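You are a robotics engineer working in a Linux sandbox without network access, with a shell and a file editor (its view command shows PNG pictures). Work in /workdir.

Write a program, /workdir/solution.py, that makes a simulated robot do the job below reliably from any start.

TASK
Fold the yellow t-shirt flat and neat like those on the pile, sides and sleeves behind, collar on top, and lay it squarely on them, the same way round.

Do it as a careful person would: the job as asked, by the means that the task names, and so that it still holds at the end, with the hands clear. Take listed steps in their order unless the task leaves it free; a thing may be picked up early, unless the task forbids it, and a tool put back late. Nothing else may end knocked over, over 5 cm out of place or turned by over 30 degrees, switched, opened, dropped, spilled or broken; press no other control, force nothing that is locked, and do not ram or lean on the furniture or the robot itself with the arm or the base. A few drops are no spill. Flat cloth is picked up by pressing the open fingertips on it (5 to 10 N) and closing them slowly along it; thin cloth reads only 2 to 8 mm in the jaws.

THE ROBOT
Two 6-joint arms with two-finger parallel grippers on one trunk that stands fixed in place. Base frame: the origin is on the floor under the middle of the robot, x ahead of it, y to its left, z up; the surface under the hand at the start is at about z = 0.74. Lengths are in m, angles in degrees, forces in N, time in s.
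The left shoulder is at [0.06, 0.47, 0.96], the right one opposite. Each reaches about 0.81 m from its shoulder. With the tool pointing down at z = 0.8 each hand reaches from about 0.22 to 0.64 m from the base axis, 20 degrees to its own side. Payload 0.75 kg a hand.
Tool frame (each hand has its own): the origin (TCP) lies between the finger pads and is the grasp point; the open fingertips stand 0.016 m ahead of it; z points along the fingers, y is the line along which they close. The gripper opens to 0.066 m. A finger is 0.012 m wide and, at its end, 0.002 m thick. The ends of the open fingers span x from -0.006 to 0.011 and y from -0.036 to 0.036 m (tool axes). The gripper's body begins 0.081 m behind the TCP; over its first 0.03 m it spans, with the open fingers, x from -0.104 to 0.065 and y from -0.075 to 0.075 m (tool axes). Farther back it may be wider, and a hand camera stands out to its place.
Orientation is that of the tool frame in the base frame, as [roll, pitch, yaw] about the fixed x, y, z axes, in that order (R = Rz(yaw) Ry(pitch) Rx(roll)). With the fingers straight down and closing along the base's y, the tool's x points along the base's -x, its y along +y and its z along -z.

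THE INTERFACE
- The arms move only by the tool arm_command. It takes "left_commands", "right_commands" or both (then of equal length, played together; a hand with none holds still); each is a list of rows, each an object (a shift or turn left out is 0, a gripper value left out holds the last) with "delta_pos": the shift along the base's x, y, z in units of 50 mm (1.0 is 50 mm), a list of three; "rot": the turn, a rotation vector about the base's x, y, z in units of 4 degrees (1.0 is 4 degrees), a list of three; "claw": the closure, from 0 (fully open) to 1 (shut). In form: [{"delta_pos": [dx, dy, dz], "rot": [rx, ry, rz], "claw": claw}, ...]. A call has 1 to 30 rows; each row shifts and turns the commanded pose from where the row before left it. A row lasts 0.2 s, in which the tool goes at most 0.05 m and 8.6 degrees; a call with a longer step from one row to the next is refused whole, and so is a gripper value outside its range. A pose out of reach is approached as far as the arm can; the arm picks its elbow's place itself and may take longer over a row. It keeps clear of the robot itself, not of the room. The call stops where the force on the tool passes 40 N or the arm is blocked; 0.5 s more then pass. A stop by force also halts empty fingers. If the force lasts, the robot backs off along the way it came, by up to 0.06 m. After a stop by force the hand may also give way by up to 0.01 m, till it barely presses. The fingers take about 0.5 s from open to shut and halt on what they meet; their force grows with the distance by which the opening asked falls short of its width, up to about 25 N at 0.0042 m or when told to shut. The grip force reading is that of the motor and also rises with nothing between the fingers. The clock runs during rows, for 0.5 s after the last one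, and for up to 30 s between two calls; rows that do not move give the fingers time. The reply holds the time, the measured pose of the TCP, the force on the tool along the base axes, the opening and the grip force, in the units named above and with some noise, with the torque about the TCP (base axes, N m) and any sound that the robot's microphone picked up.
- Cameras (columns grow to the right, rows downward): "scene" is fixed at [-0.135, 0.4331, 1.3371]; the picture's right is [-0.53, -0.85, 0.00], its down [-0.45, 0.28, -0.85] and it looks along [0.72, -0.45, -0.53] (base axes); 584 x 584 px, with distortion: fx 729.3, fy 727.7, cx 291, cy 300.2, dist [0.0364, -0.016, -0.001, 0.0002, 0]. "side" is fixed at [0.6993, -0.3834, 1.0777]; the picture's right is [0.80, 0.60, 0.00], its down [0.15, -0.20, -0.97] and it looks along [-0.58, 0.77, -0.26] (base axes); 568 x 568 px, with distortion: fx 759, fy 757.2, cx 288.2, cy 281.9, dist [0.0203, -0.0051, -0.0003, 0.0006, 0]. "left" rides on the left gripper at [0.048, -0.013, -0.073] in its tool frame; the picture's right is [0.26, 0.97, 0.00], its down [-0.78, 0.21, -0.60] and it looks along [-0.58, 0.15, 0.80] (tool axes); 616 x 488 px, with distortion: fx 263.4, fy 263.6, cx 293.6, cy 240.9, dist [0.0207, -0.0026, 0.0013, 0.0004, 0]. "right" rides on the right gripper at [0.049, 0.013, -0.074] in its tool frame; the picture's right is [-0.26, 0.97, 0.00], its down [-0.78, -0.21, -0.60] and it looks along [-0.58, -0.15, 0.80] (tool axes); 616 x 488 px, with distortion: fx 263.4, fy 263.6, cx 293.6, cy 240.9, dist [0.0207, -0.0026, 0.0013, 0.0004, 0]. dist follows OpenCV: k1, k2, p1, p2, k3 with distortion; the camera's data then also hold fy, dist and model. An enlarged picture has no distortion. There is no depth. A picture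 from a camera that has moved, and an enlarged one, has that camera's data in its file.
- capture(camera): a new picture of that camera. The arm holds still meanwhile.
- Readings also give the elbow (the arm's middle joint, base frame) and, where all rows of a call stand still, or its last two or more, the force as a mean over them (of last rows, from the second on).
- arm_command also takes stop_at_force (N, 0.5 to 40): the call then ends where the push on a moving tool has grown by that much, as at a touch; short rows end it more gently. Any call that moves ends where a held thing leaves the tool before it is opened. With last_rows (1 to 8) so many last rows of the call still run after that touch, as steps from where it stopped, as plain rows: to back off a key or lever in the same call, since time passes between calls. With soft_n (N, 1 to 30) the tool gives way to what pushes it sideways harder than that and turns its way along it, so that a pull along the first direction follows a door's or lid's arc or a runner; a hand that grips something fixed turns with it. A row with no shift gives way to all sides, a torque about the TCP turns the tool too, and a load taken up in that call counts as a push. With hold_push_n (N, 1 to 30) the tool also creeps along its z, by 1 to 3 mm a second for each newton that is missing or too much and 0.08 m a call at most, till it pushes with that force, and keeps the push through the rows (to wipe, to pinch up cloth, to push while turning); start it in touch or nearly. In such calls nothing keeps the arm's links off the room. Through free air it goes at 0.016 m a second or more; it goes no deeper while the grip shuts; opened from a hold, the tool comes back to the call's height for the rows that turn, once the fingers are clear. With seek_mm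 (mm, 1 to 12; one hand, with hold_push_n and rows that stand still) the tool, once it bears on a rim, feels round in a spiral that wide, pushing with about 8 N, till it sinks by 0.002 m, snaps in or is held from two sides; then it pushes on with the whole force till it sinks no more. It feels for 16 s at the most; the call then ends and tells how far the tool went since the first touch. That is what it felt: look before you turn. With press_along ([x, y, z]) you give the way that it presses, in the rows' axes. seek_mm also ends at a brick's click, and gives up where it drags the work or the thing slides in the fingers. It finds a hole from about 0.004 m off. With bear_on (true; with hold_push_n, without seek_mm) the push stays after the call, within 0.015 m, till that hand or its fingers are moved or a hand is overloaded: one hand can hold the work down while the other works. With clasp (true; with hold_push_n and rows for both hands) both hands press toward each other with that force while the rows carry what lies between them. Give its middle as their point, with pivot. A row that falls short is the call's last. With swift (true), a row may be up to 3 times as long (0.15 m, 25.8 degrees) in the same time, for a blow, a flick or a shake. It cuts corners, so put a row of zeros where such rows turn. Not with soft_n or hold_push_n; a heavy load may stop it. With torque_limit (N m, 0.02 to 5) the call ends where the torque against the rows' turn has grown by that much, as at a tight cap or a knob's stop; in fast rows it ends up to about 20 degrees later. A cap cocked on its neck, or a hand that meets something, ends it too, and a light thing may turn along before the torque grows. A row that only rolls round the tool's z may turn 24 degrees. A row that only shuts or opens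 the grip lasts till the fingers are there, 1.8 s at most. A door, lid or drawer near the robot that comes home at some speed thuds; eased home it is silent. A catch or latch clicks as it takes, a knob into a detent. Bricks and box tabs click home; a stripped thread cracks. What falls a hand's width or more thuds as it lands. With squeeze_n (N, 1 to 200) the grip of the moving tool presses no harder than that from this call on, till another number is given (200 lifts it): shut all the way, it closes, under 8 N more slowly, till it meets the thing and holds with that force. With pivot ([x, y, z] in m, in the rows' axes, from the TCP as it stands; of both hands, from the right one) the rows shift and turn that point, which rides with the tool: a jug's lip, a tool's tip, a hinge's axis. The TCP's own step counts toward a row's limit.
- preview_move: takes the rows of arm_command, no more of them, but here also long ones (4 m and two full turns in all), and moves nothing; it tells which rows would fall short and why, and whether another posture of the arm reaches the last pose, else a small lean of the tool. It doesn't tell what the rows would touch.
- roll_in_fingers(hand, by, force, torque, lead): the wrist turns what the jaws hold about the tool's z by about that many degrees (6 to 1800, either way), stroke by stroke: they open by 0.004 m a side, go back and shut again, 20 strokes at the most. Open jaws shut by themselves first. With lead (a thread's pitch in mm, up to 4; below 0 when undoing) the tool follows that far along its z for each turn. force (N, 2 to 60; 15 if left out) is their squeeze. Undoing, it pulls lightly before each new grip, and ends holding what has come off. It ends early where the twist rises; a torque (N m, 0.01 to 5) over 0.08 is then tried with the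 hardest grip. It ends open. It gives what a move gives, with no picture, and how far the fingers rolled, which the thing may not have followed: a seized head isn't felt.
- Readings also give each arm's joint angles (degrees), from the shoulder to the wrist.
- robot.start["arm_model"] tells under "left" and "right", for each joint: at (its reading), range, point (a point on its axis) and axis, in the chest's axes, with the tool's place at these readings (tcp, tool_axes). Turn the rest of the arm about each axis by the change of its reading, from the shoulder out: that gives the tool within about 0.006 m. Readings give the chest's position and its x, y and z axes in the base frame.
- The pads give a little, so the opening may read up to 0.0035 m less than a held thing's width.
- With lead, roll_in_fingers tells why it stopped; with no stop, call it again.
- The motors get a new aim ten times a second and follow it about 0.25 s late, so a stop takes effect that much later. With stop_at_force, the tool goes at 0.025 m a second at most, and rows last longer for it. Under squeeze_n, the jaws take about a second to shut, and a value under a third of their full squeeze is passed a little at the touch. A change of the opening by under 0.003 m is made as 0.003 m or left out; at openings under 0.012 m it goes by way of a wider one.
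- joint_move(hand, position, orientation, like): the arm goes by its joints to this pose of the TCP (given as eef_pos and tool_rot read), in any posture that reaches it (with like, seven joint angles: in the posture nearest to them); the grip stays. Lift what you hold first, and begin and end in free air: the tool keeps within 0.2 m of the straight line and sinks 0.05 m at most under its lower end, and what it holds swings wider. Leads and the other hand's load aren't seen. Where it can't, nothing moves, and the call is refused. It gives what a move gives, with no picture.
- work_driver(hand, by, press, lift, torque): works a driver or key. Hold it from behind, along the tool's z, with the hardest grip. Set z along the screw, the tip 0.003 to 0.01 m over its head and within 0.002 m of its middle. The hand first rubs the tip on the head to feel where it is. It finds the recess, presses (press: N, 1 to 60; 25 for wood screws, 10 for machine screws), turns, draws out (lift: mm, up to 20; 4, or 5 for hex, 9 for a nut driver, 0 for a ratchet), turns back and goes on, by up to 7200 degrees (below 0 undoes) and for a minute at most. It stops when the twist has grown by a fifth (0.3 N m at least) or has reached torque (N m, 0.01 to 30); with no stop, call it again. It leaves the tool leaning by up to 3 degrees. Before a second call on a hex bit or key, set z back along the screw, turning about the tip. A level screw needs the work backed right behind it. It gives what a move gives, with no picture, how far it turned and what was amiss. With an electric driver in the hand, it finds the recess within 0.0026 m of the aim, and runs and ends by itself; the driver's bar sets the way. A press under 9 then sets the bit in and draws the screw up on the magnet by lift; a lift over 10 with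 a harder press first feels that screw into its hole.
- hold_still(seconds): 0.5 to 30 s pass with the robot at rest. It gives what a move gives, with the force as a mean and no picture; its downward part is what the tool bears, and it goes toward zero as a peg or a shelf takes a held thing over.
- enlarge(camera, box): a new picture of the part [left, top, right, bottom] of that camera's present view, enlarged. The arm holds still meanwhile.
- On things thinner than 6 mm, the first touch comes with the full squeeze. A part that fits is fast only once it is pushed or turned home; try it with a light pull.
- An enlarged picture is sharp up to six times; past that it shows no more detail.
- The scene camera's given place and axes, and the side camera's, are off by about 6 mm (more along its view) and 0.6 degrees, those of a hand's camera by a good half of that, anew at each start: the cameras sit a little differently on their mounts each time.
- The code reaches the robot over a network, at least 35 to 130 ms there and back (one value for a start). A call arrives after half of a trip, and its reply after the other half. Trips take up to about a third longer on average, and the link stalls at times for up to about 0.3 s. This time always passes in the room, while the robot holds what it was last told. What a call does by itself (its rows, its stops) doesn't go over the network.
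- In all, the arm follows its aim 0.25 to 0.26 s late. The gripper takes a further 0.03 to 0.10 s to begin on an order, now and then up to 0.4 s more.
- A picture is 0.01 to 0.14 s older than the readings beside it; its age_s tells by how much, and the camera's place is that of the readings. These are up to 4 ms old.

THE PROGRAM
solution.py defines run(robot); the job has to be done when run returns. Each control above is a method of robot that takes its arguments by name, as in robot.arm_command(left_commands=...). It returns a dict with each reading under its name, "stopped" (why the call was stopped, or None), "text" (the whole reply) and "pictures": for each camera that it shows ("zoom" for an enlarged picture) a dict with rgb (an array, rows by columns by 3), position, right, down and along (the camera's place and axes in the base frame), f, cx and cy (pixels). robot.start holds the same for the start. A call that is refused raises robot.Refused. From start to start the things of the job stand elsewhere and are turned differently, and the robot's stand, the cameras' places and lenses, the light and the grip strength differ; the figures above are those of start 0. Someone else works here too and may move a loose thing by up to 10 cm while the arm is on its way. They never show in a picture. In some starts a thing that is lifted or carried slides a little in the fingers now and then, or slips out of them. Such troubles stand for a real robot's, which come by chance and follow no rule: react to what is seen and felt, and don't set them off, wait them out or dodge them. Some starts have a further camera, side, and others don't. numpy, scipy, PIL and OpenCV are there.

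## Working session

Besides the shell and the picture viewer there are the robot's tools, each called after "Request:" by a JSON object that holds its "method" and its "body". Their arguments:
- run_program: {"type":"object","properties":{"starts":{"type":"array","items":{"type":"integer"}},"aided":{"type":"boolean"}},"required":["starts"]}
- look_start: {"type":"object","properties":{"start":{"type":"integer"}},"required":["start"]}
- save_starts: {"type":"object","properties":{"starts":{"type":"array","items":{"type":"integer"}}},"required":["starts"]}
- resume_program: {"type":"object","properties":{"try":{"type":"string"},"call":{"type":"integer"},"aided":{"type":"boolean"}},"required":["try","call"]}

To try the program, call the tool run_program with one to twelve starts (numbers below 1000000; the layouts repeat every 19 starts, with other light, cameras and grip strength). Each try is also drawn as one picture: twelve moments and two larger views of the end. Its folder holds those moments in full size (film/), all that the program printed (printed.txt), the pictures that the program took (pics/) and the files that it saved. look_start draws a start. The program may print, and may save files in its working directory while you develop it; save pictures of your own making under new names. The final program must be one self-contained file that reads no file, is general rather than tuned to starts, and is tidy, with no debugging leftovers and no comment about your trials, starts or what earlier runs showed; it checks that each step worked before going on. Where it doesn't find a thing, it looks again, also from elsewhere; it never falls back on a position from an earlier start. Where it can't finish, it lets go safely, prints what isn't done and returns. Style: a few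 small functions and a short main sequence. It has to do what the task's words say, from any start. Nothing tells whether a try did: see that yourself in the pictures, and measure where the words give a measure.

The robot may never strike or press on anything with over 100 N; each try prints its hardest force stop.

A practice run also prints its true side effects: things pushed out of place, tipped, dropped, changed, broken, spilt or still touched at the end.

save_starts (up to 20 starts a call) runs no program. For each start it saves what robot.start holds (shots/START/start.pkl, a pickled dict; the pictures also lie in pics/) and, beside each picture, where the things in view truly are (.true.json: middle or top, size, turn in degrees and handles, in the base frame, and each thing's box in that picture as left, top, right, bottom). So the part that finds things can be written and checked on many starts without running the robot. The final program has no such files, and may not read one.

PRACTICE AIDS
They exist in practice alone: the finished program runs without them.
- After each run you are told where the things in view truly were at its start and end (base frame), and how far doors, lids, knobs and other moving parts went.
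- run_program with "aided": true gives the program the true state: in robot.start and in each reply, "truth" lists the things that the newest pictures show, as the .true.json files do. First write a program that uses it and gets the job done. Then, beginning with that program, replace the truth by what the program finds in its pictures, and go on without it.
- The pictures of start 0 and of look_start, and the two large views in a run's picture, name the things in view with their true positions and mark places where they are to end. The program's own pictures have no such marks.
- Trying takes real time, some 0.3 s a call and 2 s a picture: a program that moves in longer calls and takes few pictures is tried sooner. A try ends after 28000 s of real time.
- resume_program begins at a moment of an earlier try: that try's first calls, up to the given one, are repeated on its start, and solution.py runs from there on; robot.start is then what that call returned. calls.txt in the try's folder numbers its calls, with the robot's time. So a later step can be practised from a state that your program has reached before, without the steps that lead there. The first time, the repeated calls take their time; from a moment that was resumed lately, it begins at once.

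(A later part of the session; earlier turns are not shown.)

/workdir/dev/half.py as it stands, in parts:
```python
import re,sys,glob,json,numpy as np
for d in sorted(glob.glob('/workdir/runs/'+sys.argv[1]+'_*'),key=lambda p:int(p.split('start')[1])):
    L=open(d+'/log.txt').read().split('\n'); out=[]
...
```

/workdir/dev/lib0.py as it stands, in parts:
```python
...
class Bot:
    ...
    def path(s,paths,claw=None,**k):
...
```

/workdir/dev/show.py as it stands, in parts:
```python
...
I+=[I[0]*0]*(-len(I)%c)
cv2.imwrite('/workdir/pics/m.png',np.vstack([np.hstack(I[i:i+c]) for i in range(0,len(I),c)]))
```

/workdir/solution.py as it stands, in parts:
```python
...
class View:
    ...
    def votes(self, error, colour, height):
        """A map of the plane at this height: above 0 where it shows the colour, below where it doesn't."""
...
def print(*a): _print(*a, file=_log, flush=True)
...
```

Request:
{"method": "run_program", "body": {"starts": [2,7,8,11,13,15,18,0,4,5,10,17], "aided": true}}

```text
start 2: the program ran to its end; ended at 98 s after 92 calls; force stops 1, the hardest at 40 N; side effects: vt pile was pushed out of place; picture: runs/028_start2/film.png
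truly, at the start (base frame, m): yellow t-shirt middle [0.457, -0.081, 0.742], its own corners (two of the hem, then the upper outer ends) [[0.254, 0.119, 0.742], [0.203, -0.21, 0.742], [0.532, -0.348, 0.743], [0.609, 0.151, 0.743]], the middle of its top edge [0.658, -0.112, 0.742], 100% lying open; folded red t-shirt middle [0.335, -0.563, 0.771], turned -84.0 degrees; folded teal t-shirt middle [0.335, -0.556, 0.75], turned -86.0 degrees
truly, at the end (base frame, m): yellow t-shirt middle [0.448, 0.165, 0.746], its own corners (two of the hem, then the upper outer ends) [[0.623, 0.102, 0.742], [0.305, 0.04, 0.742], [0.27, 0.127, 0.741], [0.613, 0.2, 0.741]], the middle of its top edge [0.462, 0.055, 0.746], 54% lying open; folded red t-shirt middle [0.337, -0.404, 0.771], turned -93.0 degrees; folded teal t-shirt middle [0.336, -0.408, 0.75], turned -93.0 degrees
EXC Failed("the red t-shirt isn't in full view")

start 7: the program ran to its end; ended at 193 s after 160 calls; force stops 1, the hardest at 40 N; side effects: none; picture: runs/028_start7/film.png
truly, at the start (base frame, m): yellow t-shirt middle [0.467, 0.076, 0.742], its own corners (two of the hem, then the upper outer ends) [[0.277, 0.289, 0.742], [0.205, -0.036, 0.742], [0.524, -0.196, 0.743], [0.634, 0.297, 0.743]], the middle of its top edge [0.665, 0.031, 0.742], 100% lying open; folded red t-shirt middle [0.358, -0.32, 0.771], turned -85.0 degrees; folded teal t-shirt middle [0.358, -0.315, 0.75], turned -88.0 degrees
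truly, at the end (base frame, m): yellow t-shirt middle [0.337, -0.32, 0.791], its own corners (two of the hem, then the upper outer ends) [[0.448, -0.273, 0.783], [0.437, -0.354, 0.783], [0.324, -0.286, 0.79], [0.398, -0.321, 0.783]], the middle of its top edge [0.444, -0.336, 0.789], 30% lying open; folded red t-shirt middle [0.361, -0.326, 0.771], turned -87.0 degrees; folded teal t-shirt middle [0.36, -0.319, 0.75], turned -89.0 degrees

start 8: the program ran to its end; ended at 169 s after 155 calls; force stops 6, the hardest at 40 N; side effects: vt pile was pushed out of place; vt shirt is still touched; picture: runs/028_start8/film.png
truly, at the start (base frame, m): yellow t-shirt middle [0.465, 0.096, 0.742], its own corners (two of the hem, then the upper outer ends) [[0.242, 0.273, 0.742], [0.226, -0.059, 0.742], [0.567, -0.162, 0.743], [0.592, 0.342, 0.743]], the middle of its top edge [0.668, 0.086, 0.742], 100% lying open; folded red t-shirt middle [0.384, -0.378, 0.771], turned -58.0 degrees; folded teal t-shirt middle [0.379, -0.379, 0.75], turned -61.0 degrees
truly, at the end (base frame, m): yellow t-shirt middle [0.372, -0.179, 0.798], its own corners (two of the hem, then the upper outer ends) [[0.484, -0.185, 0.783], [0.47, -0.231, 0.783], [0.392, -0.134, 0.792], [0.401, -0.211, 0.783]], the middle of its top edge [0.471, -0.204, 0.799], 23% lying open; folded red t-shirt middle [0.373, -0.186, 0.771], turned -102.0 degrees; folded teal t-shirt middle [0.368, -0.189, 0.75], turned -102.0 degrees
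EXC Interrupted('a pose was out of reach')

start 11: the program ran to its end; ended at 22 s after 21 calls; force stops 0; side effects: vt shirt is still touched; picture: runs/028_start11/film.png
truly, at the start (base frame, m): yellow t-shirt middle [0.497, 0.162, 0.742], its own corners (two of the hem, then the upper outer ends) [[0.273, 0.337, 0.742], [0.259, 0.005, 0.742], [0.602, -0.095, 0.743], [0.622, 0.409, 0.743]], the middle of its top edge [0.7, 0.153, 0.742], 100% lying open; folded red t-shirt middle [0.43, -0.306, 0.771], turned -72.0 degrees; folded teal t-shirt middle [0.428, -0.3, 0.75], turned -75.0 degrees
truly, at the end (base frame, m): yellow t-shirt middle [0.501, 0.166, 0.743], its own corners (two of the hem, then the upper outer ends) [[0.299, 0.347, 0.742], [0.267, 0.016, 0.742], [0.61, -0.089, 0.742], [0.6, 0.415, 0.742]], the middle of its top edge [0.694, 0.165, 0.742], 100% lying open; folded teal t-shirt middle [0.428, -0.3, 0.75], turned -75.0 degrees; folded red t-shirt middle [0.43, -0.306, 0.771], turned -72.0 degrees
EXC Interrupted('the fingers missed the cloth')

start 13: the program ran to its end; ended at 198 s after 172 calls; force stops 0; side effects: none; picture: runs/028_start13/film.png
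truly, at the start (base frame, m): yellow t-shirt middle [0.442, -0.027, 0.742], its own corners (two of the hem, then the upper outer ends) [[0.217, 0.148, 0.742], [0.204, -0.185, 0.742], [0.547, -0.284, 0.743], [0.567, 0.22, 0.743]], the middle of its top edge [0.645, -0.035, 0.742], 100% lying open; folded red t-shirt middle [0.425, -0.459, 0.771], turned -99.0 degrees; folded teal t-shirt middle [0.423, -0.46, 0.75], turned -102.0 degrees
truly, at the end (base frame, m): yellow t-shirt middle [0.386, -0.454, 0.794], its own corners (two of the hem, then the upper outer ends) [[0.504, -0.464, 0.783], [0.483, -0.5, 0.783], [0.407, -0.43, 0.806], [0.407, -0.47, 0.782]], the middle of its top edge [0.491, -0.45, 0.795], 27% lying open; folded red t-shirt middle [0.402, -0.449, 0.771], turned -98.0 degrees; folded teal t-shirt middle [0.404, -0.458, 0.75], turned -98.0 degrees

start 15: the program ran to its end; ended at 247 s after 206 calls; force stops 4, the hardest at 40 N; side effects: vt pile was pushed out of place; picture: runs/028_start15/film.png
truly, at the start (base frame, m): yellow t-shirt middle [0.47, -0.056, 0.742], its own corners (two of the hem, then the upper outer ends) [[0.194, 0.017, 0.742], [0.313, -0.294, 0.742], [0.667, -0.251, 0.743], [0.486, 0.221, 0.743]], the middle of its top edge [0.659, 0.017, 0.742], 100% lying open; folded red t-shirt middle [0.5, -0.512, 0.771], turned -97.0 degrees; folded teal t-shirt middle [0.498, -0.514, 0.75], turned -99.0 degrees
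truly, at the end (base frame, m): yellow t-shirt middle [0.457, -0.091, 0.793], its own corners (two of the hem, then the upper outer ends) [[0.573, -0.072, 0.783], [0.55, -0.129, 0.783], [0.446, -0.075, 0.791], [0.498, -0.088, 0.782]], the middle of its top edge [0.561, -0.089, 0.79], 30% lying open; folded red t-shirt middle [0.473, -0.098, 0.771], turned -88.0 degrees; folded teal t-shirt middle [0.479, -0.099, 0.75], turned -88.0 degrees

start 18: the program ran to its end; ended at 262 s after 215 calls; force stops 5, the hardest at 40 N; side effects: vt pile was pushed out of place; picture: runs/028_start18/film.png
truly, at the start (base frame, m): yellow t-shirt middle [0.468, 0.099, 0.742], its own corners (two of the hem, then the upper outer ends) [[0.227, 0.251, 0.742], [0.248, -0.081, 0.742], [0.598, -0.145, 0.743], [0.566, 0.358, 0.743]], the middle of its top edge [0.671, 0.112, 0.742], 100% lying open
truly, at the end (base frame, m): yellow t-shirt middle [0.447, -0.147, 0.793], its own corners (two of the hem, then the upper outer ends) [[0.56, -0.154, 0.783], [0.526, -0.217, 0.784], [0.463, -0.124, 0.791], [0.478, -0.182, 0.782]], the middle of its top edge [0.55, -0.18, 0.789], 30% lying open; folded red t-shirt middle [0.458, -0.146, 0.771], turned -109.0 degrees; folded teal t-shirt middle [0.47, -0.149, 0.75], turned -109.0 degrees

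start 0: the program ran to its end; ended at 267 s after 225 calls; force stops 0; side effects: none; picture: runs/028_start0/film.png
truly, at the start (base frame, m): yellow t-shirt middle [0.449, 0.121, 0.742], its own corners (two of the hem, then the upper outer ends) [[0.229, 0.302, 0.742], [0.207, -0.03, 0.742], [0.547, -0.139, 0.743], [0.58, 0.365, 0.743]], the middle of its top edge [0.652, 0.107, 0.742], 100% lying open
truly, at the end (base frame, m): yellow t-shirt middle [0.482, -0.361, 0.792], its own corners (two of the hem, then the upper outer ends) [[0.604, -0.341, 0.783], [0.571, -0.408, 0.783], [0.515, -0.324, 0.796], [0.5, -0.365, 0.782]], the middle of its top edge [0.584, -0.382, 0.788], 29% lying open; folded red t-shirt middle [0.492, -0.372, 0.771], turned -98.0 degrees; folded teal t-shirt middle [0.499, -0.375, 0.75], turned -97.0 degrees

start 4: the program ran to its end; ended at 222 s after 199 calls; force stops 0; side effects: none; picture: runs/028_start4/film.png
truly, at the start (base frame, m): yellow t-shirt middle [0.452, 0.077, 0.742], its own corners (two of the hem, then the upper outer ends) [[0.234, 0.26, 0.742], [0.209, -0.072, 0.742], [0.548, -0.184, 0.743], [0.585, 0.32, 0.743]], the middle of its top edge [0.654, 0.061, 0.742], 100% lying open
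truly, at the end (base frame, m): yellow t-shirt middle [0.485, -0.346, 0.795], its own corners (two of the hem, then the upper outer ends) [[0.571, -0.289, 0.783], [0.572, -0.339, 0.783], [0.483, -0.312, 0.801], [0.533, -0.321, 0.782]], the middle of its top edge [0.585, -0.291, 0.791], 28% lying open; folded red t-shirt middle [0.492, -0.336, 0.771], turned -62.0 degrees; folded teal t-shirt middle [0.502, -0.336, 0.75], turned -63.0 degrees

start 5: the program ran to its end; ended at 288 s after 236 calls; force stops 1, the hardest at 40 N; side effects: vt pile was pushed out of place; picture: runs/028_start5/film.png
truly, at the start (base frame, m): yellow t-shirt middle [0.461, -0.064, 0.742], its own corners (two of the hem, then the upper outer ends) [[0.253, 0.131, 0.742], [0.21, -0.199, 0.742], [0.542, -0.329, 0.743], [0.607, 0.171, 0.743]], the middle of its top edge [0.662, -0.09, 0.742], 100% lying open
truly, at the end (base frame, m): yellow t-shirt middle [0.478, -0.198, 0.796], its own corners (two of the hem, then the upper outer ends) [[0.557, -0.196, 0.783], [0.558, -0.187, 0.785], [0.486, -0.183, 0.798], [0.514, -0.181, 0.782]], the middle of its top edge [0.584, -0.144, 0.786], 30% lying open; folded red t-shirt middle [0.499, -0.195, 0.771], turned -67.0 degrees; folded teal t-shirt middle [0.5, -0.197, 0.75], turned -67.0 degrees

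start 10: the program ran to its end; ended at 281 s after 235 calls; force stops 4, the hardest at 40 N; side effects: vt pile was pushed out of place; picture: runs/028_start10/film.png
truly, at the start (base frame, m): yellow t-shirt middle [0.424, 0.115, 0.742], its own corners (two of the hem, then the upper outer ends) [[0.181, 0.265, 0.742], [0.205, -0.067, 0.742], [0.557, -0.128, 0.743], [0.521, 0.375, 0.743]], the middle of its top edge [0.627, 0.13, 0.742], 100% lying open; folded red t-shirt middle [0.33, -0.399, 0.771], turned -86.0 degrees; folded teal t-shirt middle [0.331, -0.394, 0.75], turned -89.0 degrees
truly, at the end (base frame, m): yellow t-shirt middle [0.356, -0.232, 0.791], its own corners (two of the hem, then the upper outer ends) [[0.497, -0.235, 0.773], [0.415, -0.342, 0.783], [0.331, -0.202, 0.796], [0.406, -0.25, 0.782]], the middle of its top edge [0.445, -0.264, 0.797], 31% lying open; folded red t-shirt middle [0.367, -0.237, 0.771], turned -108.0 degrees; folded teal t-shirt middle [0.364, -0.239, 0.75], turned -107.0 degrees

start 17: the program ran to its end; ended at 234 s after 198 calls; force stops 3, the hardest at 52 N; side effects: none; picture: runs/028_start17/film.png
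truly, at the start (base frame, m): yellow t-shirt middle [0.469, 0.026, 0.742], its own corners (two of the hem, then the upper outer ends) [[0.316, 0.268, 0.742], [0.192, -0.041, 0.742], [0.48, -0.25, 0.743], [0.67, 0.217, 0.743]], the middle of its top edge [0.657, -0.05, 0.742], 100% lying open; folded red t-shirt middle [0.502, -0.394, 0.771], turned -76.0 degrees; folded teal t-shirt middle [0.501, -0.385, 0.75], turned -79.0 degrees
truly, at the end (base frame, m): yellow t-shirt middle [0.466, -0.392, 0.791], its own corners (two of the hem, then the upper outer ends) [[0.543, -0.32, 0.783], [0.579, -0.391, 0.783], [0.486, -0.352, 0.787], [0.492, -0.39, 0.783]], the middle of its top edge [0.573, -0.366, 0.788], 31% lying open; folded red t-shirt middle [0.488, -0.389, 0.771], turned -74.0 degrees; folded teal t-shirt middle [0.495, -0.38, 0.75], turned -73.0 degrees
```

```bash
cd /workdir; cat > dev/first.py <<'E'
# usage: first.py run tag idx size cols  -> montage of the idx-th map with the tag
import sys,glob,cv2,numpy as np
run,tag,idx,size,c=sys.argv[1],sys.argv[2],int(sys.argv[3]),int(sys.argv[4]),int(sys.argv[5]); I=[]
for r in sorted(glob.glob('/workdir/runs/'+run+'_*'),key=lambda p:int(p.split('start')[1])):
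    fs=sorted(glob.glob(r+'/*'+tag+'*.*g'))
    if not fs or idx>=len(fs): continue
    im=cv2.resize(cv2.imread(fs[idx]),(size,size),interpolation=cv2.INTER_AREA); cv2.putText(im,r.split('start')[1],(3,16),0,0.6,(0,255,0),2); I.append(im)
I+=[I[0]*0]*(-len(I)%c)
cv2.imwrite('/workdir/pics/m.png',np.vstack([np.hstack(I[i:i+c]) for i in range(0,len(I),c)]))
E
python dev/first.py 028 result 0 300 5; for s in 2 7 8 15 10; do echo == $s; grep -E "push|NOTE|ended early" runs/028_start$s/log.txt | sed 's/(the readings are.*//; s/ the force on the tool passed its limit at//' | cut -c1-170 | head -14; done
```

```text
== 2
#65 t73 push: hand=-1.0 ahead=[0.0,1.0] far=0.4423 aside=0.0023 turn=-27.9469 goal=(0.380 -0.120 -20.0)
   NOTE stops so far: 1, the hardest at 40 N
   NOTE stopped in row 4 (right hand): 40 N 
A push ended early: stopped in row 4 (right hand): 40 N 
   NOTE stops so far: 1, the hardest at 40 N
   NOTE stops so far: 1, the hardest at 40 N
   NOTE stops so far: 1, the hardest at 40 N
   NOTE stops so far: 1, the hardest at 40 N
   NOTE stops so far: 1, the hardest at 40 N
   NOTE stops so far: 1, the hardest at 40 N
   NOTE stops so far: 1, the hardest at 40 N
   NOTE stops so far: 1, the hardest at 40 N
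   NOTE stops so far: 1, the hardest at 40 N
   NOTE stops so far: 1, the hardest at 40 N
== 7
#54 t62 push: hand=-1.0 ahead=[0.0,1.0] far=0.2021 aside=0.0006 turn=-24.1893 goal=(0.380 -0.120 -20.0)
   NOTE stops so far: 1, the hardest at 40 N
   NOTE stopped in row 2 (right hand): 40 N 
A push ended early: stopped in row 2 (right hand): 40 N 
   NOTE stops so far: 1, the hardest at 40 N
   NOTE stops so far: 1, the hardest at 40 N
   NOTE stops so far: 1, the hardest at 40 N
   NOTE stops so far: 1, the hardest at 40 N
#69 t80 push: hand=-1.0 ahead=[0.0,1.0] far=0.0243 aside=0.0032 turn=-4.8789 goal=(0.381 -0.121 -19.8)
   NOTE stops so far: 1, the hardest at 40 N
   NOTE stops so far: 1, the hardest at 40 N
   NOTE stops so far: 1, the hardest at 40 N
#73 t85 pushed: glide=[[4.0,6.0],[7.0,5.0],[11.0,11.0],[4.0,4.0]] miss=[-0.0028,-0.006,-0.0044] lean=24.0
   NOTE stops so far: 1, the hardest at 40 N
== 8
#53 t58 push: hand=-1.0 ahead=[0.0,1.0] far=0.2597 aside=-0.0247 turn=-52.3637 goal=(0.380 -0.120 -20.0)
   NOTE stops so far: 1, the hardest at 40 N
   NOTE stopped in row 3 (right hand): 40 N 
A push ended early: stopped in row 3 (right hand): 40 N 
   NOTE stops so far: 1, the hardest at 40 N
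   NOTE stops so far: 1, the hardest at 40 N
   NOTE stops so far: 1, the hardest at 40 N
   NOTE stops so far: 1, the hardest at 40 N
#67 t75 push: hand=-1.0 ahead=[0.0,1.0] far=0.1642 aside=0.0014 turn=-24.9039 goal=(0.380 -0.120 -20.0)
   NOTE stops so far: 1, the hardest at 40 N
   NOTE stops so far: 1, the hardest at 40 N
   NOTE stops so far: 1, the hardest at 40 N
   NOTE stops so far: 1, the hardest at 40 N
   NOTE stops so far: 1, the hardest at 40 N
== 15
#54 t60 push: hand=-1.0 ahead=[0.0,1.0] far=0.2821 aside=0.0367 turn=15.9898 goal=(0.447 -0.238 10.6)
#63 t72 pushed: glide=[[-1.0,8.0],[8.0,8.0],[12.0,8.0],[13.0,6.0],[13.0,9.0]] miss=[0.0068,-0.0149,0.0052] lean=24.0
#70 t79 push: hand=-1.0 ahead=[0.0,1.0] far=0.1326 aside=0.0172 turn=-26.7042 goal=(0.457 -0.120 -15.0)
#76 t88 pushed: glide=[[8.0,7.0],[9.0,6.0],[10.0,9.0]] miss=[0.0087,-0.0051,0.0018] lean=24.0
#122 t140 push: hand=1.0 ahead=[-0.0,-1.0] far=0.1049 aside=-0.0136 turn=26.5693 goal=(0.451 -0.225 11.4)
   NOTE stops so far: 1, the hardest at 40 N
   NOTE stopped in row 4 (left hand): 40 N 
A push ended early: stopped in row 4 (left hand): 40 N 
   NOTE stops so far: 1, the hardest at 40 N
   NOTE stops so far: 1, the hardest at 40 N
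   NOTE stops so far: 1, the hardest at 40 N
   NOTE stops so far: 1, the hardest at 40 N
   NOTE stops so far: 1, the hardest at 40 N
   NOTE stops so far: 1, the hardest at 40 N
== 10
#53 t59 push: hand=-1.0 ahead=[0.0,1.0] far=0.2875 aside=-0.011 turn=-24.0374 goal=(0.380 -0.120 -20.0)
   NOTE stops so far: 1, the hardest at 40 N
   NOTE stopped in row 3 (right hand): 40 N 
A push ended early: stopped in row 3 (right hand): 40 N 
   NOTE stops so far: 1, the hardest at 40 N
   NOTE stops so far: 1, the hardest at 40 N
   NOTE stops so far: 1, the hardest at 40 N
   NOTE stops so far: 1, the hardest at 40 N
#67 t75 push: hand=-1.0 ahead=[0.0,1.0] far=0.1607 aside=0.0021 turn=-14.2975 goal=(0.380 -0.120 -20.0)
   NOTE stops so far: 1, the hardest at 40 N
   NOTE stops so far: 1, the hardest at 40 N
   NOTE stops so far: 1, the hardest at 40 N
   NOTE stops so far: 2, the hardest at 40 N
   NOTE stopped in row 4 (right hand): 40 N 
```

View /workdir/pics/m.png

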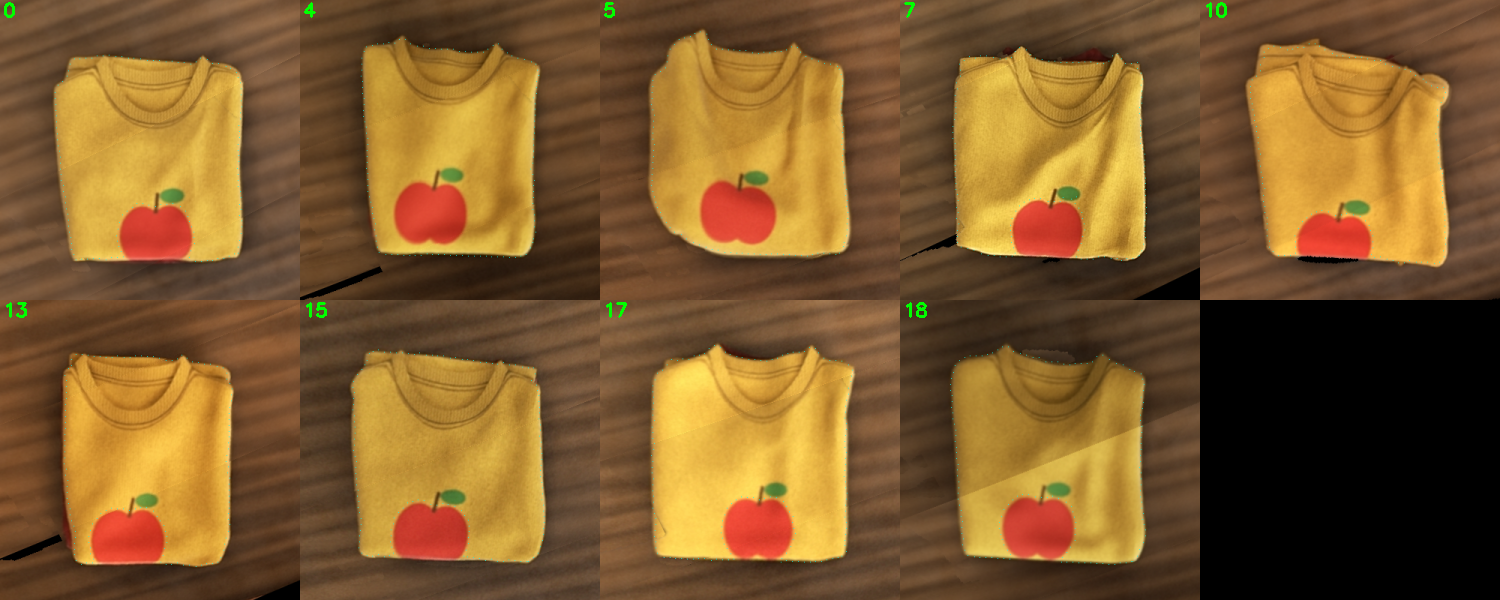

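```bash
cd /workdir; sed -n 55,63p runs/028_start7/calls.txt | cut -c1-330; echo; for s in 7 8 10 15 18 5 17; do echo == $s; grep -E "push|stopped in|ended early" runs/028_start$s/log.txt | grep -v "ended early: stopped" | sed 's/(the readings are.*//; s/ the force on the tool passed its limit at//; s/hand=//; s/ahead=//; s/\.0\([],]\)/\1/g' | cut -c1-130; done
```

```text
55 65.4 s arm_command
56 65.5 s capture
57 66.8 s arm_command
58 67.6 s arm_command
59 69.1 s arm_command
60 70.5 s arm_command
61 72.0 s arm_command
62 73.0 s arm_command
63 74.2 s arm_command

== 7
#54 t62 push: -1.0 [0,1] far=0.2021 aside=0.0006 turn=-24.1893 goal=(0.380 -0.120 -20.0)
   NOTE stopped in row 2 (right hand): 40 N 
#69 t80 push: -1.0 [0,1] far=0.0243 aside=0.0032 turn=-4.8789 goal=(0.381 -0.121 -19.8)
#73 t85 pushed: glide=[[4,6],[7,5],[11,11],[4,4]] miss=[-0.0028,-0.006,-0.0044] lean=24.0
#129 t153 push: 1.0 [-0,-1] far=0.1093 aside=0.0142 turn=7.5231 goal=(0.368 -0.234 -9.7)
#137 t163 pushed: glide=[[7,8],[7,6],[9,7]] miss=[0.0023,0.0115,0.0007] lean=36.0
#145 t172 push: -1.0 [-0,-1] far=0.0987 aside=-0.0078 turn=16.5263 goal=(0.353 -0.320 4.2)
#152 t183 pushed: glide=[[2,8],[8,7]] miss=[-0.0044,-0.0029,-0.0003] lean=24.0
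== 8
#53 t58 push: -1.0 [0,1] far=0.2597 aside=-0.0247 turn=-52.3637 goal=(0.380 -0.120 -20.0)
   NOTE stopped in row 3 (right hand): 40 N 
#67 t75 push: -1.0 [0,1] far=0.1642 aside=0.0014 turn=-24.9039 goal=(0.380 -0.120 -20.0)
   NOTE stopped in row 3 (right hand): 40 N 
#81 t91 push: -1.0 [0,1] far=0.0662 aside=0.0086 turn=-8.0837 goal=(0.383 -0.120 -19.8)
   NOTE stopped in row 4 (right hand): 40 N 
#94 t105 push: -1.0 [0,1] far=0.0675 aside=0.0088 turn=-8.8262 goal=(0.383 -0.121 -20.0)
   NOTE stopped in row 4 (right hand): 40 N 
#105 t117 push: -1.0 [0,1] far=0.0666 aside=0.0087 turn=-8.8478 goal=(0.382 -0.121 -20.0)
   NOTE stopped in row 3 (right hand): 40 N 
#116 t128 push: -1.0 [0,1] far=0.067 aside=0.0087 turn=-8.7503 goal=(0.383 -0.121 -20.0)
   NOTE stopped in row 4 (right hand): 40 N 
== 10
#53 t59 push: -1.0 [0,1] far=0.2875 aside=-0.011 turn=-24.0374 goal=(0.380 -0.120 -20.0)
   NOTE stopped in row 3 (right hand): 40 N 
#67 t75 push: -1.0 [0,1] far=0.1607 aside=0.0021 turn=-14.2975 goal=(0.380 -0.120 -20.0)
   NOTE stopped in row 4 (right hand): 40 N 
#79 t89 push: -1.0 [0,1] far=0.1345 aside=0.0004 turn=-13.7403 goal=(0.380 -0.120 -20.0)
   NOTE stopped in row 4 (right hand): 40 N 
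#92 t103 push: -1.0 [0,1] far=0.0595 aside=0.0077 turn=-5.4999 goal=(0.384 -0.121 -19.7)
   NOTE stopped in row 2 (right hand): 40 N 
#152 t174 push: 1.0 [-0,-1] far=0.0853 aside=-0.0111 turn=11.3131 goal=(0.358 -0.214 -6.5)
#159 t184 pushed: glide=[[5,6],[11,7],[9,9],[9,11],[8,8],[7,10]] miss=[-0.0029,0.0076,-0.0014] lean=30.0
#168 t194 push: 1.0 [-0,-1] far=0.0194 aside=-0.0025 turn=1.625 goal=(0.365 -0.225 -8.7)
#174 t202 pushed: glide=[[11,6]] miss=[0.0051,0.0071,0.0033] lean=38.0
#183 t213 push: 1.0 [-0,-1] far=0.0138 aside=-0.0018 turn=2.128 goal=(0.365 -0.229 -10.8)
#188 t220 pushed: glide=[[11,3]] miss=[0.0025,0.0047,0.0032] lean=38.0
#197 t230 push: 1.0 [-0,-1] far=0.0114 aside=0.0015 turn=1.7852 goal=(0.367 -0.233 -14.3)
#202 t238 pushed: glide=[[7,9]] miss=[0.0003,0.0066,-0.001] lean=36.0
#210 t246 push: -1.0 [-0,-1] far=0.0051 aside=-0.0007 turn=1.1127 goal=(0.367 -0.231 -13.1)
#215 t254 pushed: glide=[[3,11]] miss=[-0.0046,-0.002,-0.0049] lean=30.0
#222 t262 push: -1.0 [-0,-1] far=0.0033 aside=-0.0004 turn=0.6499 goal=(0.368 -0.235 -14.8)
#227 t271 pushed: glide=[[4,12]] miss=[-0.0044,-0.0024,-0.0045] lean=30.0
== 15
#54 t60 push: -1.0 [0,1] far=0.2821 aside=0.0367 turn=15.9898 goal=(0.447 -0.238 10.6)
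#63 t72 pushed: glide=[[-1,8],[8,8],[12,8],[13,6],[13,9]] miss=[0.0068,-0.0149,0.0052] lean=24.0
#70 t79 push: -1.0 [0,1] far=0.1326 aside=0.0172 turn=-26.7042 goal=(0.457 -0.120 -15.0)
#76 t88 pushed: glide=[[8,7],[9,6],[10,9]] miss=[0.0087,-0.0051,0.0018] lean=24.0
#122 t140 push: 1.0 [-0,-1] far=0.1049 aside=-0.0136 turn=26.5693 goal=(0.451 -0.225 11.4)
   NOTE stopped in row 4 (left hand): 40 N 
#137 t160 push: 1.0 [-0,-1] far=0.3601 aside=0.0433 turn=-5.973 goal=(0.497 -0.518 -5.4)
A push ended early: a pose was out of reach
#152 t180 push: 1.0 [-0,-1] far=0.308 aside=0.04 turn=-2.5073 goal=(0.490 -0.517 -5.4)
   NOTE stopped in row 3 (left hand): 40 N 
#163 t194 push: -1.0 [0,1] far=0.1217 aside=0.0158 turn=3.6716 goal=(0.456 -0.086 1.3)
#171 t203 pushed: glide=[[10,7],[13,8],[10,9],[11,11],[11,10]] miss=[0.0158,-0.0096,0.003] lean=24.0
#179 t212 push: 1.0 [-0,-1] far=0.09 aside=-0.0117 turn=19.1211 goal=(0.473 -0.186 20.9)
   NOTE stopped in row 4 (left hand): 40 N 
#192 t229 push: 1.0 [-0,-1] far=0.09 aside=-0.0117 turn=19.1211 goal=(0.474 -0.186 20.8)
   NOTE stopped in row 4 (left hand): 40 N 
== 18
#64 t69 push: -1.0 [-1,0] far=0.1734 aside=-0.0225 turn=1.0377 goal=(0.405 -0.259 -23.1)
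#72 t79 pushed: glide=[[11,11],[14,6],[14,19]] miss=[0.0102,-0.021,0.0056] lean=30.0
#79 t86 push: -1.0 [0,1] far=0.1582 aside=0.0206 turn=4.8345 goal=(0.441 -0.120 -20.0)
#86 t95 pushed: glide=[[8,4],[7,6],[6,5]] miss=[-0.0058,-0.005,-0.0015] lean=30.0
#133 t148 push: 1.0 [-0,-1] far=0.0687 aside=0.0089 turn=13.8382 goal=(0.448 -0.215 -4.0)
   NOTE stopped in row 4 (left hand): 40 N 
#147 t167 push: 1.0 [-0,-1] far=0.0687 aside=0.0089 turn=13.8382 goal=(0.448 -0.215 -4.1)
   NOTE stopped in row 4 (left hand): 40 N 
#160 t186 push: 1.0 [-0,-1] far=0.0639 aside=-0.0083 turn=13.5657 goal=(0.432 -0.207 -4.4)
A push ended early: a pose was out of reach
#174 t205 push: 1.0 [-0,-1] far=0.0687 aside=0.0089 turn=13.8382 goal=(0.448 -0.215 -4.0)
   NOTE stopped in row 4 (left hand): 40 N 
#189 t225 push: 1.0 [-0,-1] far=0.0687 aside=0.0089 turn=13.8382 goal=(0.449 -0.215 -3.9)
   NOTE stopped in row 3 (left hand): 40 N 
#202 t243 push: 1.0 [-0,-1] far=0.0658 aside=-0.0086 turn=13.7612 goal=(0.432 -0.208 -3.9)
   NOTE stopped in row 7 (left hand): 40 N 
== 5
#65 t76 push: -1.0 [0,1] far=0.2739 aside=0.0356 turn=-2.7179 goal=(0.441 -0.233 6.5)
#75 t90 pushed: glide=[[6,8],[7,6],[7,5],[7,5],[7,6]] miss=[-0.0052,-0.001,-0.0007] lean=24.0
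#82 t97 push: -1.0 [0,1] far=0.1078 aside=0.014 turn=-24.1832 goal=(0.456 -0.120 -15.8)
   NOTE stopped in row 4 (right hand): 40 N 
#94 t112 push: -1.0 [0,1] far=0.0358 aside=0.0047 turn=-4.1009 goal=(0.464 -0.124 -17.6)
#99 t118 pushed: glide=[[6,7],[8,4]] miss=[-0.0021,-0.0007,-0.0005] lean=24.0
#145 t173 push: 1.0 [-0,-1] far=0.0303 aside=0.0039 turn=7.4906 goal=(0.465 -0.158 -7.7)
#151 t181 pushed: glide=[[6,11]] miss=[-0.005,0.0088,-0.0023] lean=24.0
#160 t192 push: 1.0 [-0,-1] far=0.3516 aside=0.0457 turn=17.4485 goal=(0.513 -0.500 9.2)
A push ended early: a pose was out of reach
#175 t211 push: -1.0 [0,1] far=0.1005 aside=0.0042 turn=25.4925 goal=(0.451 -0.085 18.1)
#180 t218 pushed: glide=[[10,6],[6,10],[7,8]] miss=[0.0058,-0.0082,-0.0005] lean=24.0
#188 t229 push: 1.0 [-0,-1] far=0.1174 aside=-0.0153 turn=13.0444 goal=(0.495 -0.201 32.2)
#196 t238 pushed: glide=[[6,8],[6,11],[14,3]] miss=[-0.004,-0.0026,0.0059] lean=35.0
#204 t247 push: -1.0 [0,1] far=0.1062 aside=0.0138 turn=-25.3261 goal=(0.454 -0.088 4.6)
#211 t257 pushed: glide=[[7,5],[7,6]] miss=[0.0001,-0.002,-0.0015] lean=24.0
#219 t268 push: 1.0 [-0,-1] far=0.1224 aside=-0.0159 turn=21.3104 goal=(0.476 -0.211 25.4)
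#227 t278 pushed: glide=[[4,9],[8,2],[5,5]] miss=[-0.006,0.0015,-0.0025] lean=34.0
== 17
#53 t61 push: -1.0 [0,1] far=0.2739 aside=0.0356 turn=-27.4418 goal=(0.454 -0.118 -12.7)
   NOTE stopped in row 4 (right hand): 40 N 
#67 t78 push: -1.0 [0,1] far=0.0956 aside=0.0124 turn=-12.4796 goal=(0.486 -0.139 -14.2)
#73 t87 pushed: glide=[[8,7],[8,5],[6,9],[5,2]] miss=[-0.0029,-0.0013,-0.0027] lean=30.0
#80 t94 push: -1.0 [-1,0] far=0.063 aside=-0.0082 turn=-8.3841 goal=(0.437 -0.129 -20.1)
#85 t101 pushed: glide=[[9,5],[8,10]] miss=[0.0019,-0.0019,0.0001] lean=13.0
#92 t107 push: -1.0 [0,1] far=0.0261 aside=-0.0034 turn=-5.9007 goal=(0.428 -0.114 -19.9)
   NOTE stopped in row 4 (right hand): 52 N 
#104 t121 push: -1.0 [0,1] far=0.0246 aside=-0.0032 turn=-6.1423 goal=(0.428 -0.115 -20.4)
   NOTE stopped in row 4 (right hand): 40 N 
#115 t133 push: -1.0 [0,1] far=0.0261 aside=-0.0034 turn=-5.9007 goal=(0.428 -0.114 -20.0)
#119 t139 pushed: glide=[[7,4]] miss=[-0.0003,-0.0028,-0.0007] lean=30.0
#166 t195 push: 1.0 [-0,-1] far=0.1164 aside=0.0151 turn=29.6932 goal=(0.430 -0.246 10.9)
#174 t205 pushed: glide=[[8,8],[6,11],[6,11]] miss=[-0.0042,0.008,-0.0022] lean=35.0
#182 t213 push: -1.0 [-0,-1] far=0.1677 aside=0.0218 turn=9.4784 goal=(0.487 -0.396 19.8)
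#190 t224 pushed: glide=[[7,7],[7,5],[7,5]] miss=[-0.0053,0.0002,-0.001] lean=30.0
```

```bash
cd /workdir; ls runs/028_start8/film; sed -n 94,118p runs/028_start8/calls.txt | tr '\n' ';' | sed 's/ s arm_command//g'; echo; sed -n 133,148p runs/028_start18/calls.txt | tr '\n' ';' | sed 's/ s arm_command//g'; echo; grep -n -E "PILE" runs/028_start8/log.txt runs/028_start18/log.txt | cut -c1-120
```

```text
00_0s.png
01_13s.png
02_34s.png
03_44s.png
04_63s.png
05_74s.png
06_91s.png
07_102s.png
08_121s.png
09_138s.png
10_163s.png
11_169s.png
94 104.6 s capture;95 107.6;96 107.7 s capture;97 108.9;98 110.2;99 111.4;100 114.2;101 114.2 s capture;102 115.4;103 115.5 s capture;104 116.7;105 116.9 s capture;106 119.8;107 119.9 s capture;108 121.1;109 122.2;110 123.3;111 126.1;112 126.2 s capture;113 127.3;114 127.4 s capture;115 128.5;116 128.6 s capture;117 131.5;118 131.6 s capture;
133 148.1;134 151.7;135 151.8 s capture;136 153.1;137 153.8;138 155.4;139 156.8;140 160.1;141 162.1;142 162.2 s capture;143 163.4;144 163.5 s capture;145 164.9;146 165.0 s capture;147 167.2;148 170.9;
runs/028_start8/log.txt:11:   PILE [([0.384, -0.378], 32.0), ([0.379, -0.379], 29.0)]
runs/028_start8/log.txt:22:   PILE [([0.36, -0.283], 5.0), ([0.358, -0.278], 4.0)]
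runs/028_start8/log.txt:38:   PILE [([0.373, -0.186], -12.0), ([0.368, -0.189], -12.0)]
runs/028_start8/log.txt:53:   PILE [([0.373, -0.186], -12.0), ([0.368, -0.189], -12.0)]
runs/028_start8/log.txt:66:   PILE [([0.373, -0.186], -12.0), ([0.368, -0.189], -12.0)]
runs/028_start8/log.txt:79:   PILE [([0.373, -0.186], -12.0), ([0.368, -0.189], -12.0)]
runs/028_start8/log.txt:92:   PILE [([0.373, -0.186], -12.0), ([0.368, -0.189], -12.0)]
runs/028_start18/log.txt:13:   PILE [([0.563, -0.354], -24.0), ([0.561, -0.345], -27.0)]
runs/028_start18/log.txt:18:   PILE [([0.404, -0.276], -26.0), ([0.416, -0.273], -27.0)]
runs/028_start18/log.txt:23:   PILE [([0.458, -0.146], -19.0), ([0.47, -0.149], -19.0)]
runs/028_start18/log.txt:35:   PILE [([0.458, -0.146], -19.0), ([0.47, -0.149], -19.0)]
runs/028_start18/log.txt:48:   PILE [([0.458, -0.146], -19.0), ([0.47, -0.149], -19.0)]
runs/028_start18/log.txt:63:   PILE [([0.458, -0.146], -19.0), ([0.47, -0.149], -19.0)]
runs/028_start18/log.txt:79:   PILE [([0.458, -0.146], -19.0), ([0.47, -0.149], -19.0)]
runs/028_start18/log.txt:96:   PILE [([0.458, -0.146], -19.0), ([0.47, -0.149], -19.0)]
runs/028_start18/log.txt:111:   PILE [([0.458, -0.146], -19.0), ([0.47, -0.149], -19.0)]
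runs/028_start18/log.txt:126:   PILE [([0.458, -0.146], -19.0), ([0.47, -0.149], -19.0)]
```

View /workdir/runs/028_start8/film.png

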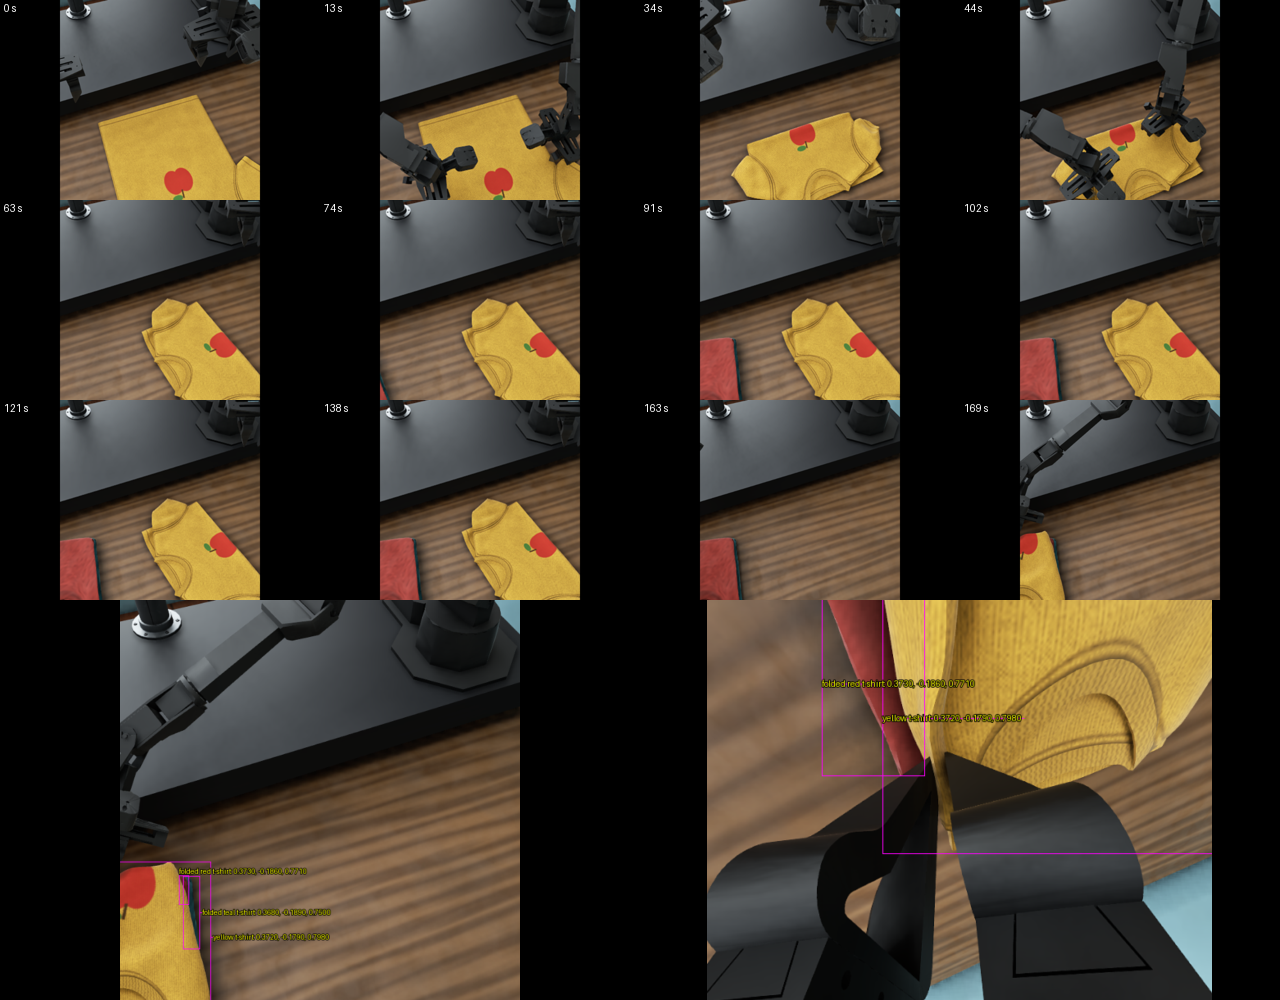

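```bash
cd /workdir; python dev/first.py 028 result -1 300 5; for s in 0 4 5 7 10 13 15 17 18; do echo $s $(head -1 runs/028_start$s/log.txt | sed "s/[':{}]//g; s/lean/l/; s/bite.*shift/sh/; s/y -0.12.*inward//; s/False/0/g; s/True/1/g; s/left//; s/right//") $(grep -m1 " half:" runs/028_start$s/log.txt | grep -o "fold=[0-9.]*") $(grep -m1 " result:" runs/028_start$s/log.txt | grep -o "length.*") $(grep " offset" runs/028_start$s/log.txt | grep -o "at=.*") $(grep -A1 -E " (half|result):" runs/028_start$s/log.txt | grep -oE "top [0-9.]+" | sed 's/top 0.//' | tr '\n' ' '); done; grep -h "pinch" runs/028_start*/log.txt | grep -v -E "File|pinch\(" | sed 's/.*widths=//' | awk '{printf "%s ", $1} NR%8==0{print ""}'; grep -h pinch: runs/028_start11/log.txt
```

```text
0 V l 30, crease 0, pat 1, sh 0.04, skew 0.015, 14, -6 fold=0.2199 length=0.1979 width=0.1909 at=[0.0078,0.0063] turn=-2.6526 764 764
4 V l 24, crease 0, pat 0, sh 0.025, skew 0.0, 14, -6 fold=0.2089 length=0.2213 width=0.1787 at=[-0.0018,-0.0079] turn=0.5573 768 766
5 V l 24, crease 1, pat 0, sh 0.04, skew 0.015, 14, -6 fold=0.225 length=0.2163 width=0.2022 at=[-0.0048,0.0051] turn=0.6222 769 769 766
7 V l 24, crease 0, pat 1, sh 0.04, skew 0.0, 20, 0 fold=0.2148 length=0.1979 width=0.1993 at=[-0.0065,0.0057] turn=-1.3336 768 765
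10 V l 30, crease 0, pat 1, sh 0.025, skew 0.0, 14, -6 fold=0.2309 length=0.2046 width=0.1933 at=[0.0061,0.004] turn=-1.0269 769 766
13 V l 24, crease 0, pat 1, sh 0.025, skew 0.015, 20, 0 fold=0.2166 length=0.207 width=0.1721 at=[0.0034,-0.011] turn=1.5114 764 763
15 V l 24, crease 0, pat 0, sh 0.04, skew 0.015, 20, 0 fold=0.219 length=0.201 width=0.1973 at=[0.0048,0.0046] turn=0.9363 765 764
17 V l 30, crease 0, pat 0, sh 0.04, skew 0.015, 14, -6 fold=0.2121 length=0.2089 width=0.2051 at=[-0.009,0.0059] turn=4.4169 762 762
18 V l 30, crease 1, pat 0, sh 0.025, skew 0.015, 14, -6 fold=0.2155 length=0.2034 width=0.1974 at=[0.0057,-0.0036] turn=2.1468 769 769 763
[0.0059,0.0056] [0.005,0.0062] [0.0056,0.0039] [0.0067,0.0067] [0.0062,0.0] [0.0066,0.0031] [0.0044,0.0053] [0.0068,0.0055] 
[0.0036,0.007] [0.0036,0.0048] [0.0072,0.007] [0.0028,0.0034] [0.0071,0.0062] [0.003,0.0068] [0.004,0.0035] [0.0073,0.007] 
[0.0063,0.0044] [0.0065,0.0044] [0.0061,0.0022] [0.0066,0.0067] [0.0042,0.004] [0.0065,0.0065] #21 t22 pinch: widths=[0.0062,0.0] miss=[[0.005,-0.0013,0.0009],[0.0034,0.0042,0.0014]]
```

View /workdir/pics/m.png

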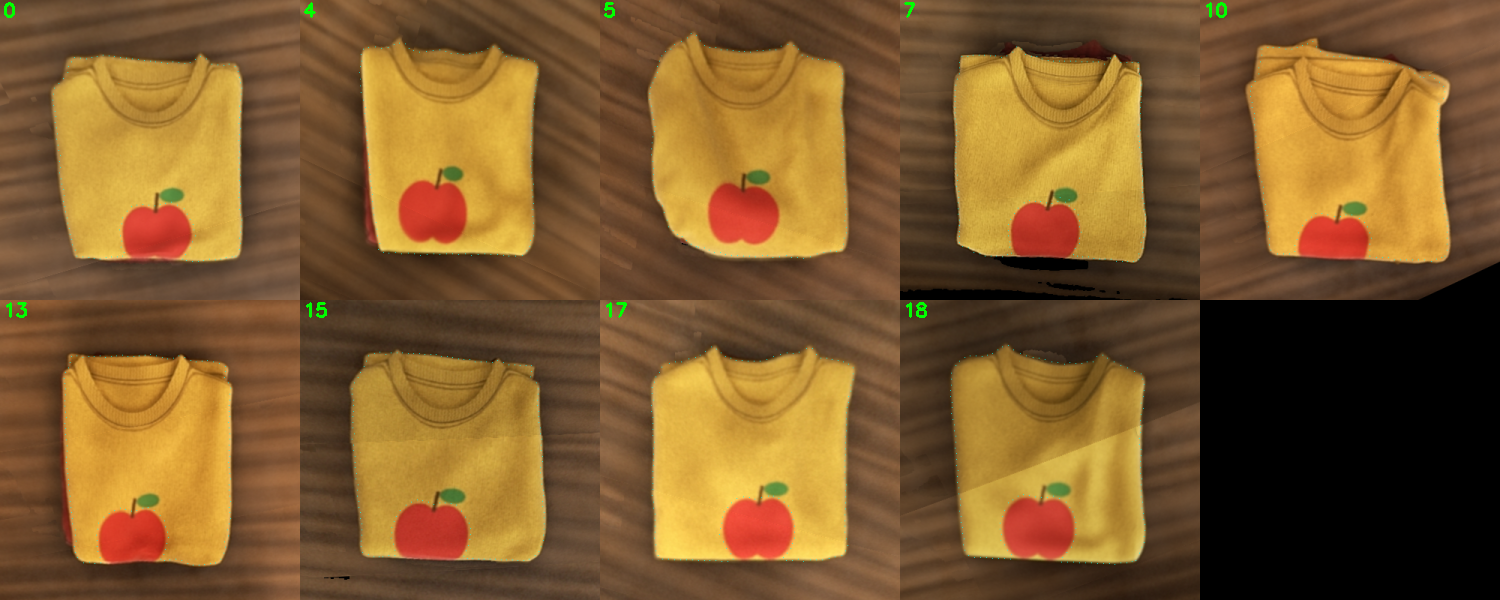

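```bash
cd /workdir; cat > dev/votes.py <<'E'
# usage: votes.py run_dir colour height first last  (call numbers)
import sys,glob,json,runpy,os,cv2,numpy as np
os.makedirs('/tmp/fk',exist_ok=True); os.chdir('/tmp/fk')
g=runpy.run_path('/workdir/solution.py'); g=g['run'].__globals__
class A:
    error={h:np.zeros(10) for h in ('left','right')}
    def axes(s,h): return np.zeros((4,3))
def load(d,a,b):
    out=[]
    for f in sorted(glob.glob(f'/workdir/runs/{d}/pics/*.png')+glob.glob(f'/workdir/runs/{d}/pics/*.jpg')):
        n,h=os.path.basename(f)[:-4].split('_')[:2]
        if not a<=int(n)<=b or h not in ('left','right'): continue
        P=json.load(open(f[:-4]+'.json')); P['rgb']=cv2.imread(f)[:,:,::-1].copy(); arms=A(); arms.now={h+'_eef_pos':P['position']}
        arms.robot=type('R',(),{'capture':lambda s,camera:{'pictures':{h:P}}})(); g['DEV']['last']={'pictures':{h:P}}
        out.append(g['View'](arms,h))
    return out
if __name__=='__main__':
    views=load(sys.argv[1],int(sys.argv[4]),int(sys.argv[5])); c=sys.argv[2]; z=float(sys.argv[3]); p=g['Patch'](A(),views,c,z)
    v=sum(w.votes(np.zeros(10),c,z) for w in views); im=np.dstack([(v<0)*120,(v>0)*200,p.mask*200]).astype(np.uint8)
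    for q in ((p.edge-g['MAP_CORNER'])/g['CELL']).round().astype(int): im[q[0],q[1]]=255
    print(len(views),p.area,p.whole)
    top=np.hstack([cv2.resize(w.rgb[:,:,::-1],(400,317)) for w in views[:3]]); bot=cv2.resize(im[::-1,::-1][100:],(1200,480))
    cv2.imwrite('/workdir/pics/m.png',np.vstack([top,bot]))
E
ls runs/028_start2/pics | tail -12 | tr '\n' ' '; tail -20 runs/028_start2/calls.txt | grep capture | tr '\n' ' '; python - <<'E'
import json,glob
for f in glob.glob('/workdir/shots/7/pics/*scene.true.json'):
    for t in json.load(open(f))['things']:
        if 'folded' in t['name']: print(t)
E
```

```text
097_right.json 097_right.png 099_right.json 099_right.png 102_right.json 102_right.png 104_right.json 104_right.png 106_right.json 106_right.png 108_right.json 108_right.png 76 87.3 s capture 78 88.5 s capture 80 89.8 s capture 82 91.0 s capture 84 92.2 s capture 86 93.5 s capture 88 95.2 s capture 90 96.4 s capture 92 97.7 s capture {'name': 'folded red t-shirt', 'centre': [0.358, -0.32, 0.771], 'size': [0.189, 0.229, 0.021], 'yaw': -85.0, 'tilt': 0, 'foot_top_z': [0.761, 0.782], 'box': [421, 235, 577, 347]}
{'name': 'folded teal t-shirt', 'centre': [0.358, -0.315, 0.75], 'size': [0.189, 0.229, 0.021], 'yaw': -88.0, 'tilt': 0, 'foot_top_z': [0.738, 0.762], 'box': [420, 282, 575, 359]}
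```

```bash
cd /workdir; ls runs/028_start2/pics | grep png | tail -13 | tr '\n' ' '; python dev/votes.py 028_start2 red 0.036 88 108
```

```text
073_right.png 075_right.png 077_right.png 080_right.png 091_right.png 093_right.png 095_right.png 097_right.png 099_right.png 102_right.png 104_right.png 106_right.png 108_right.png 9 0.039408 False
```

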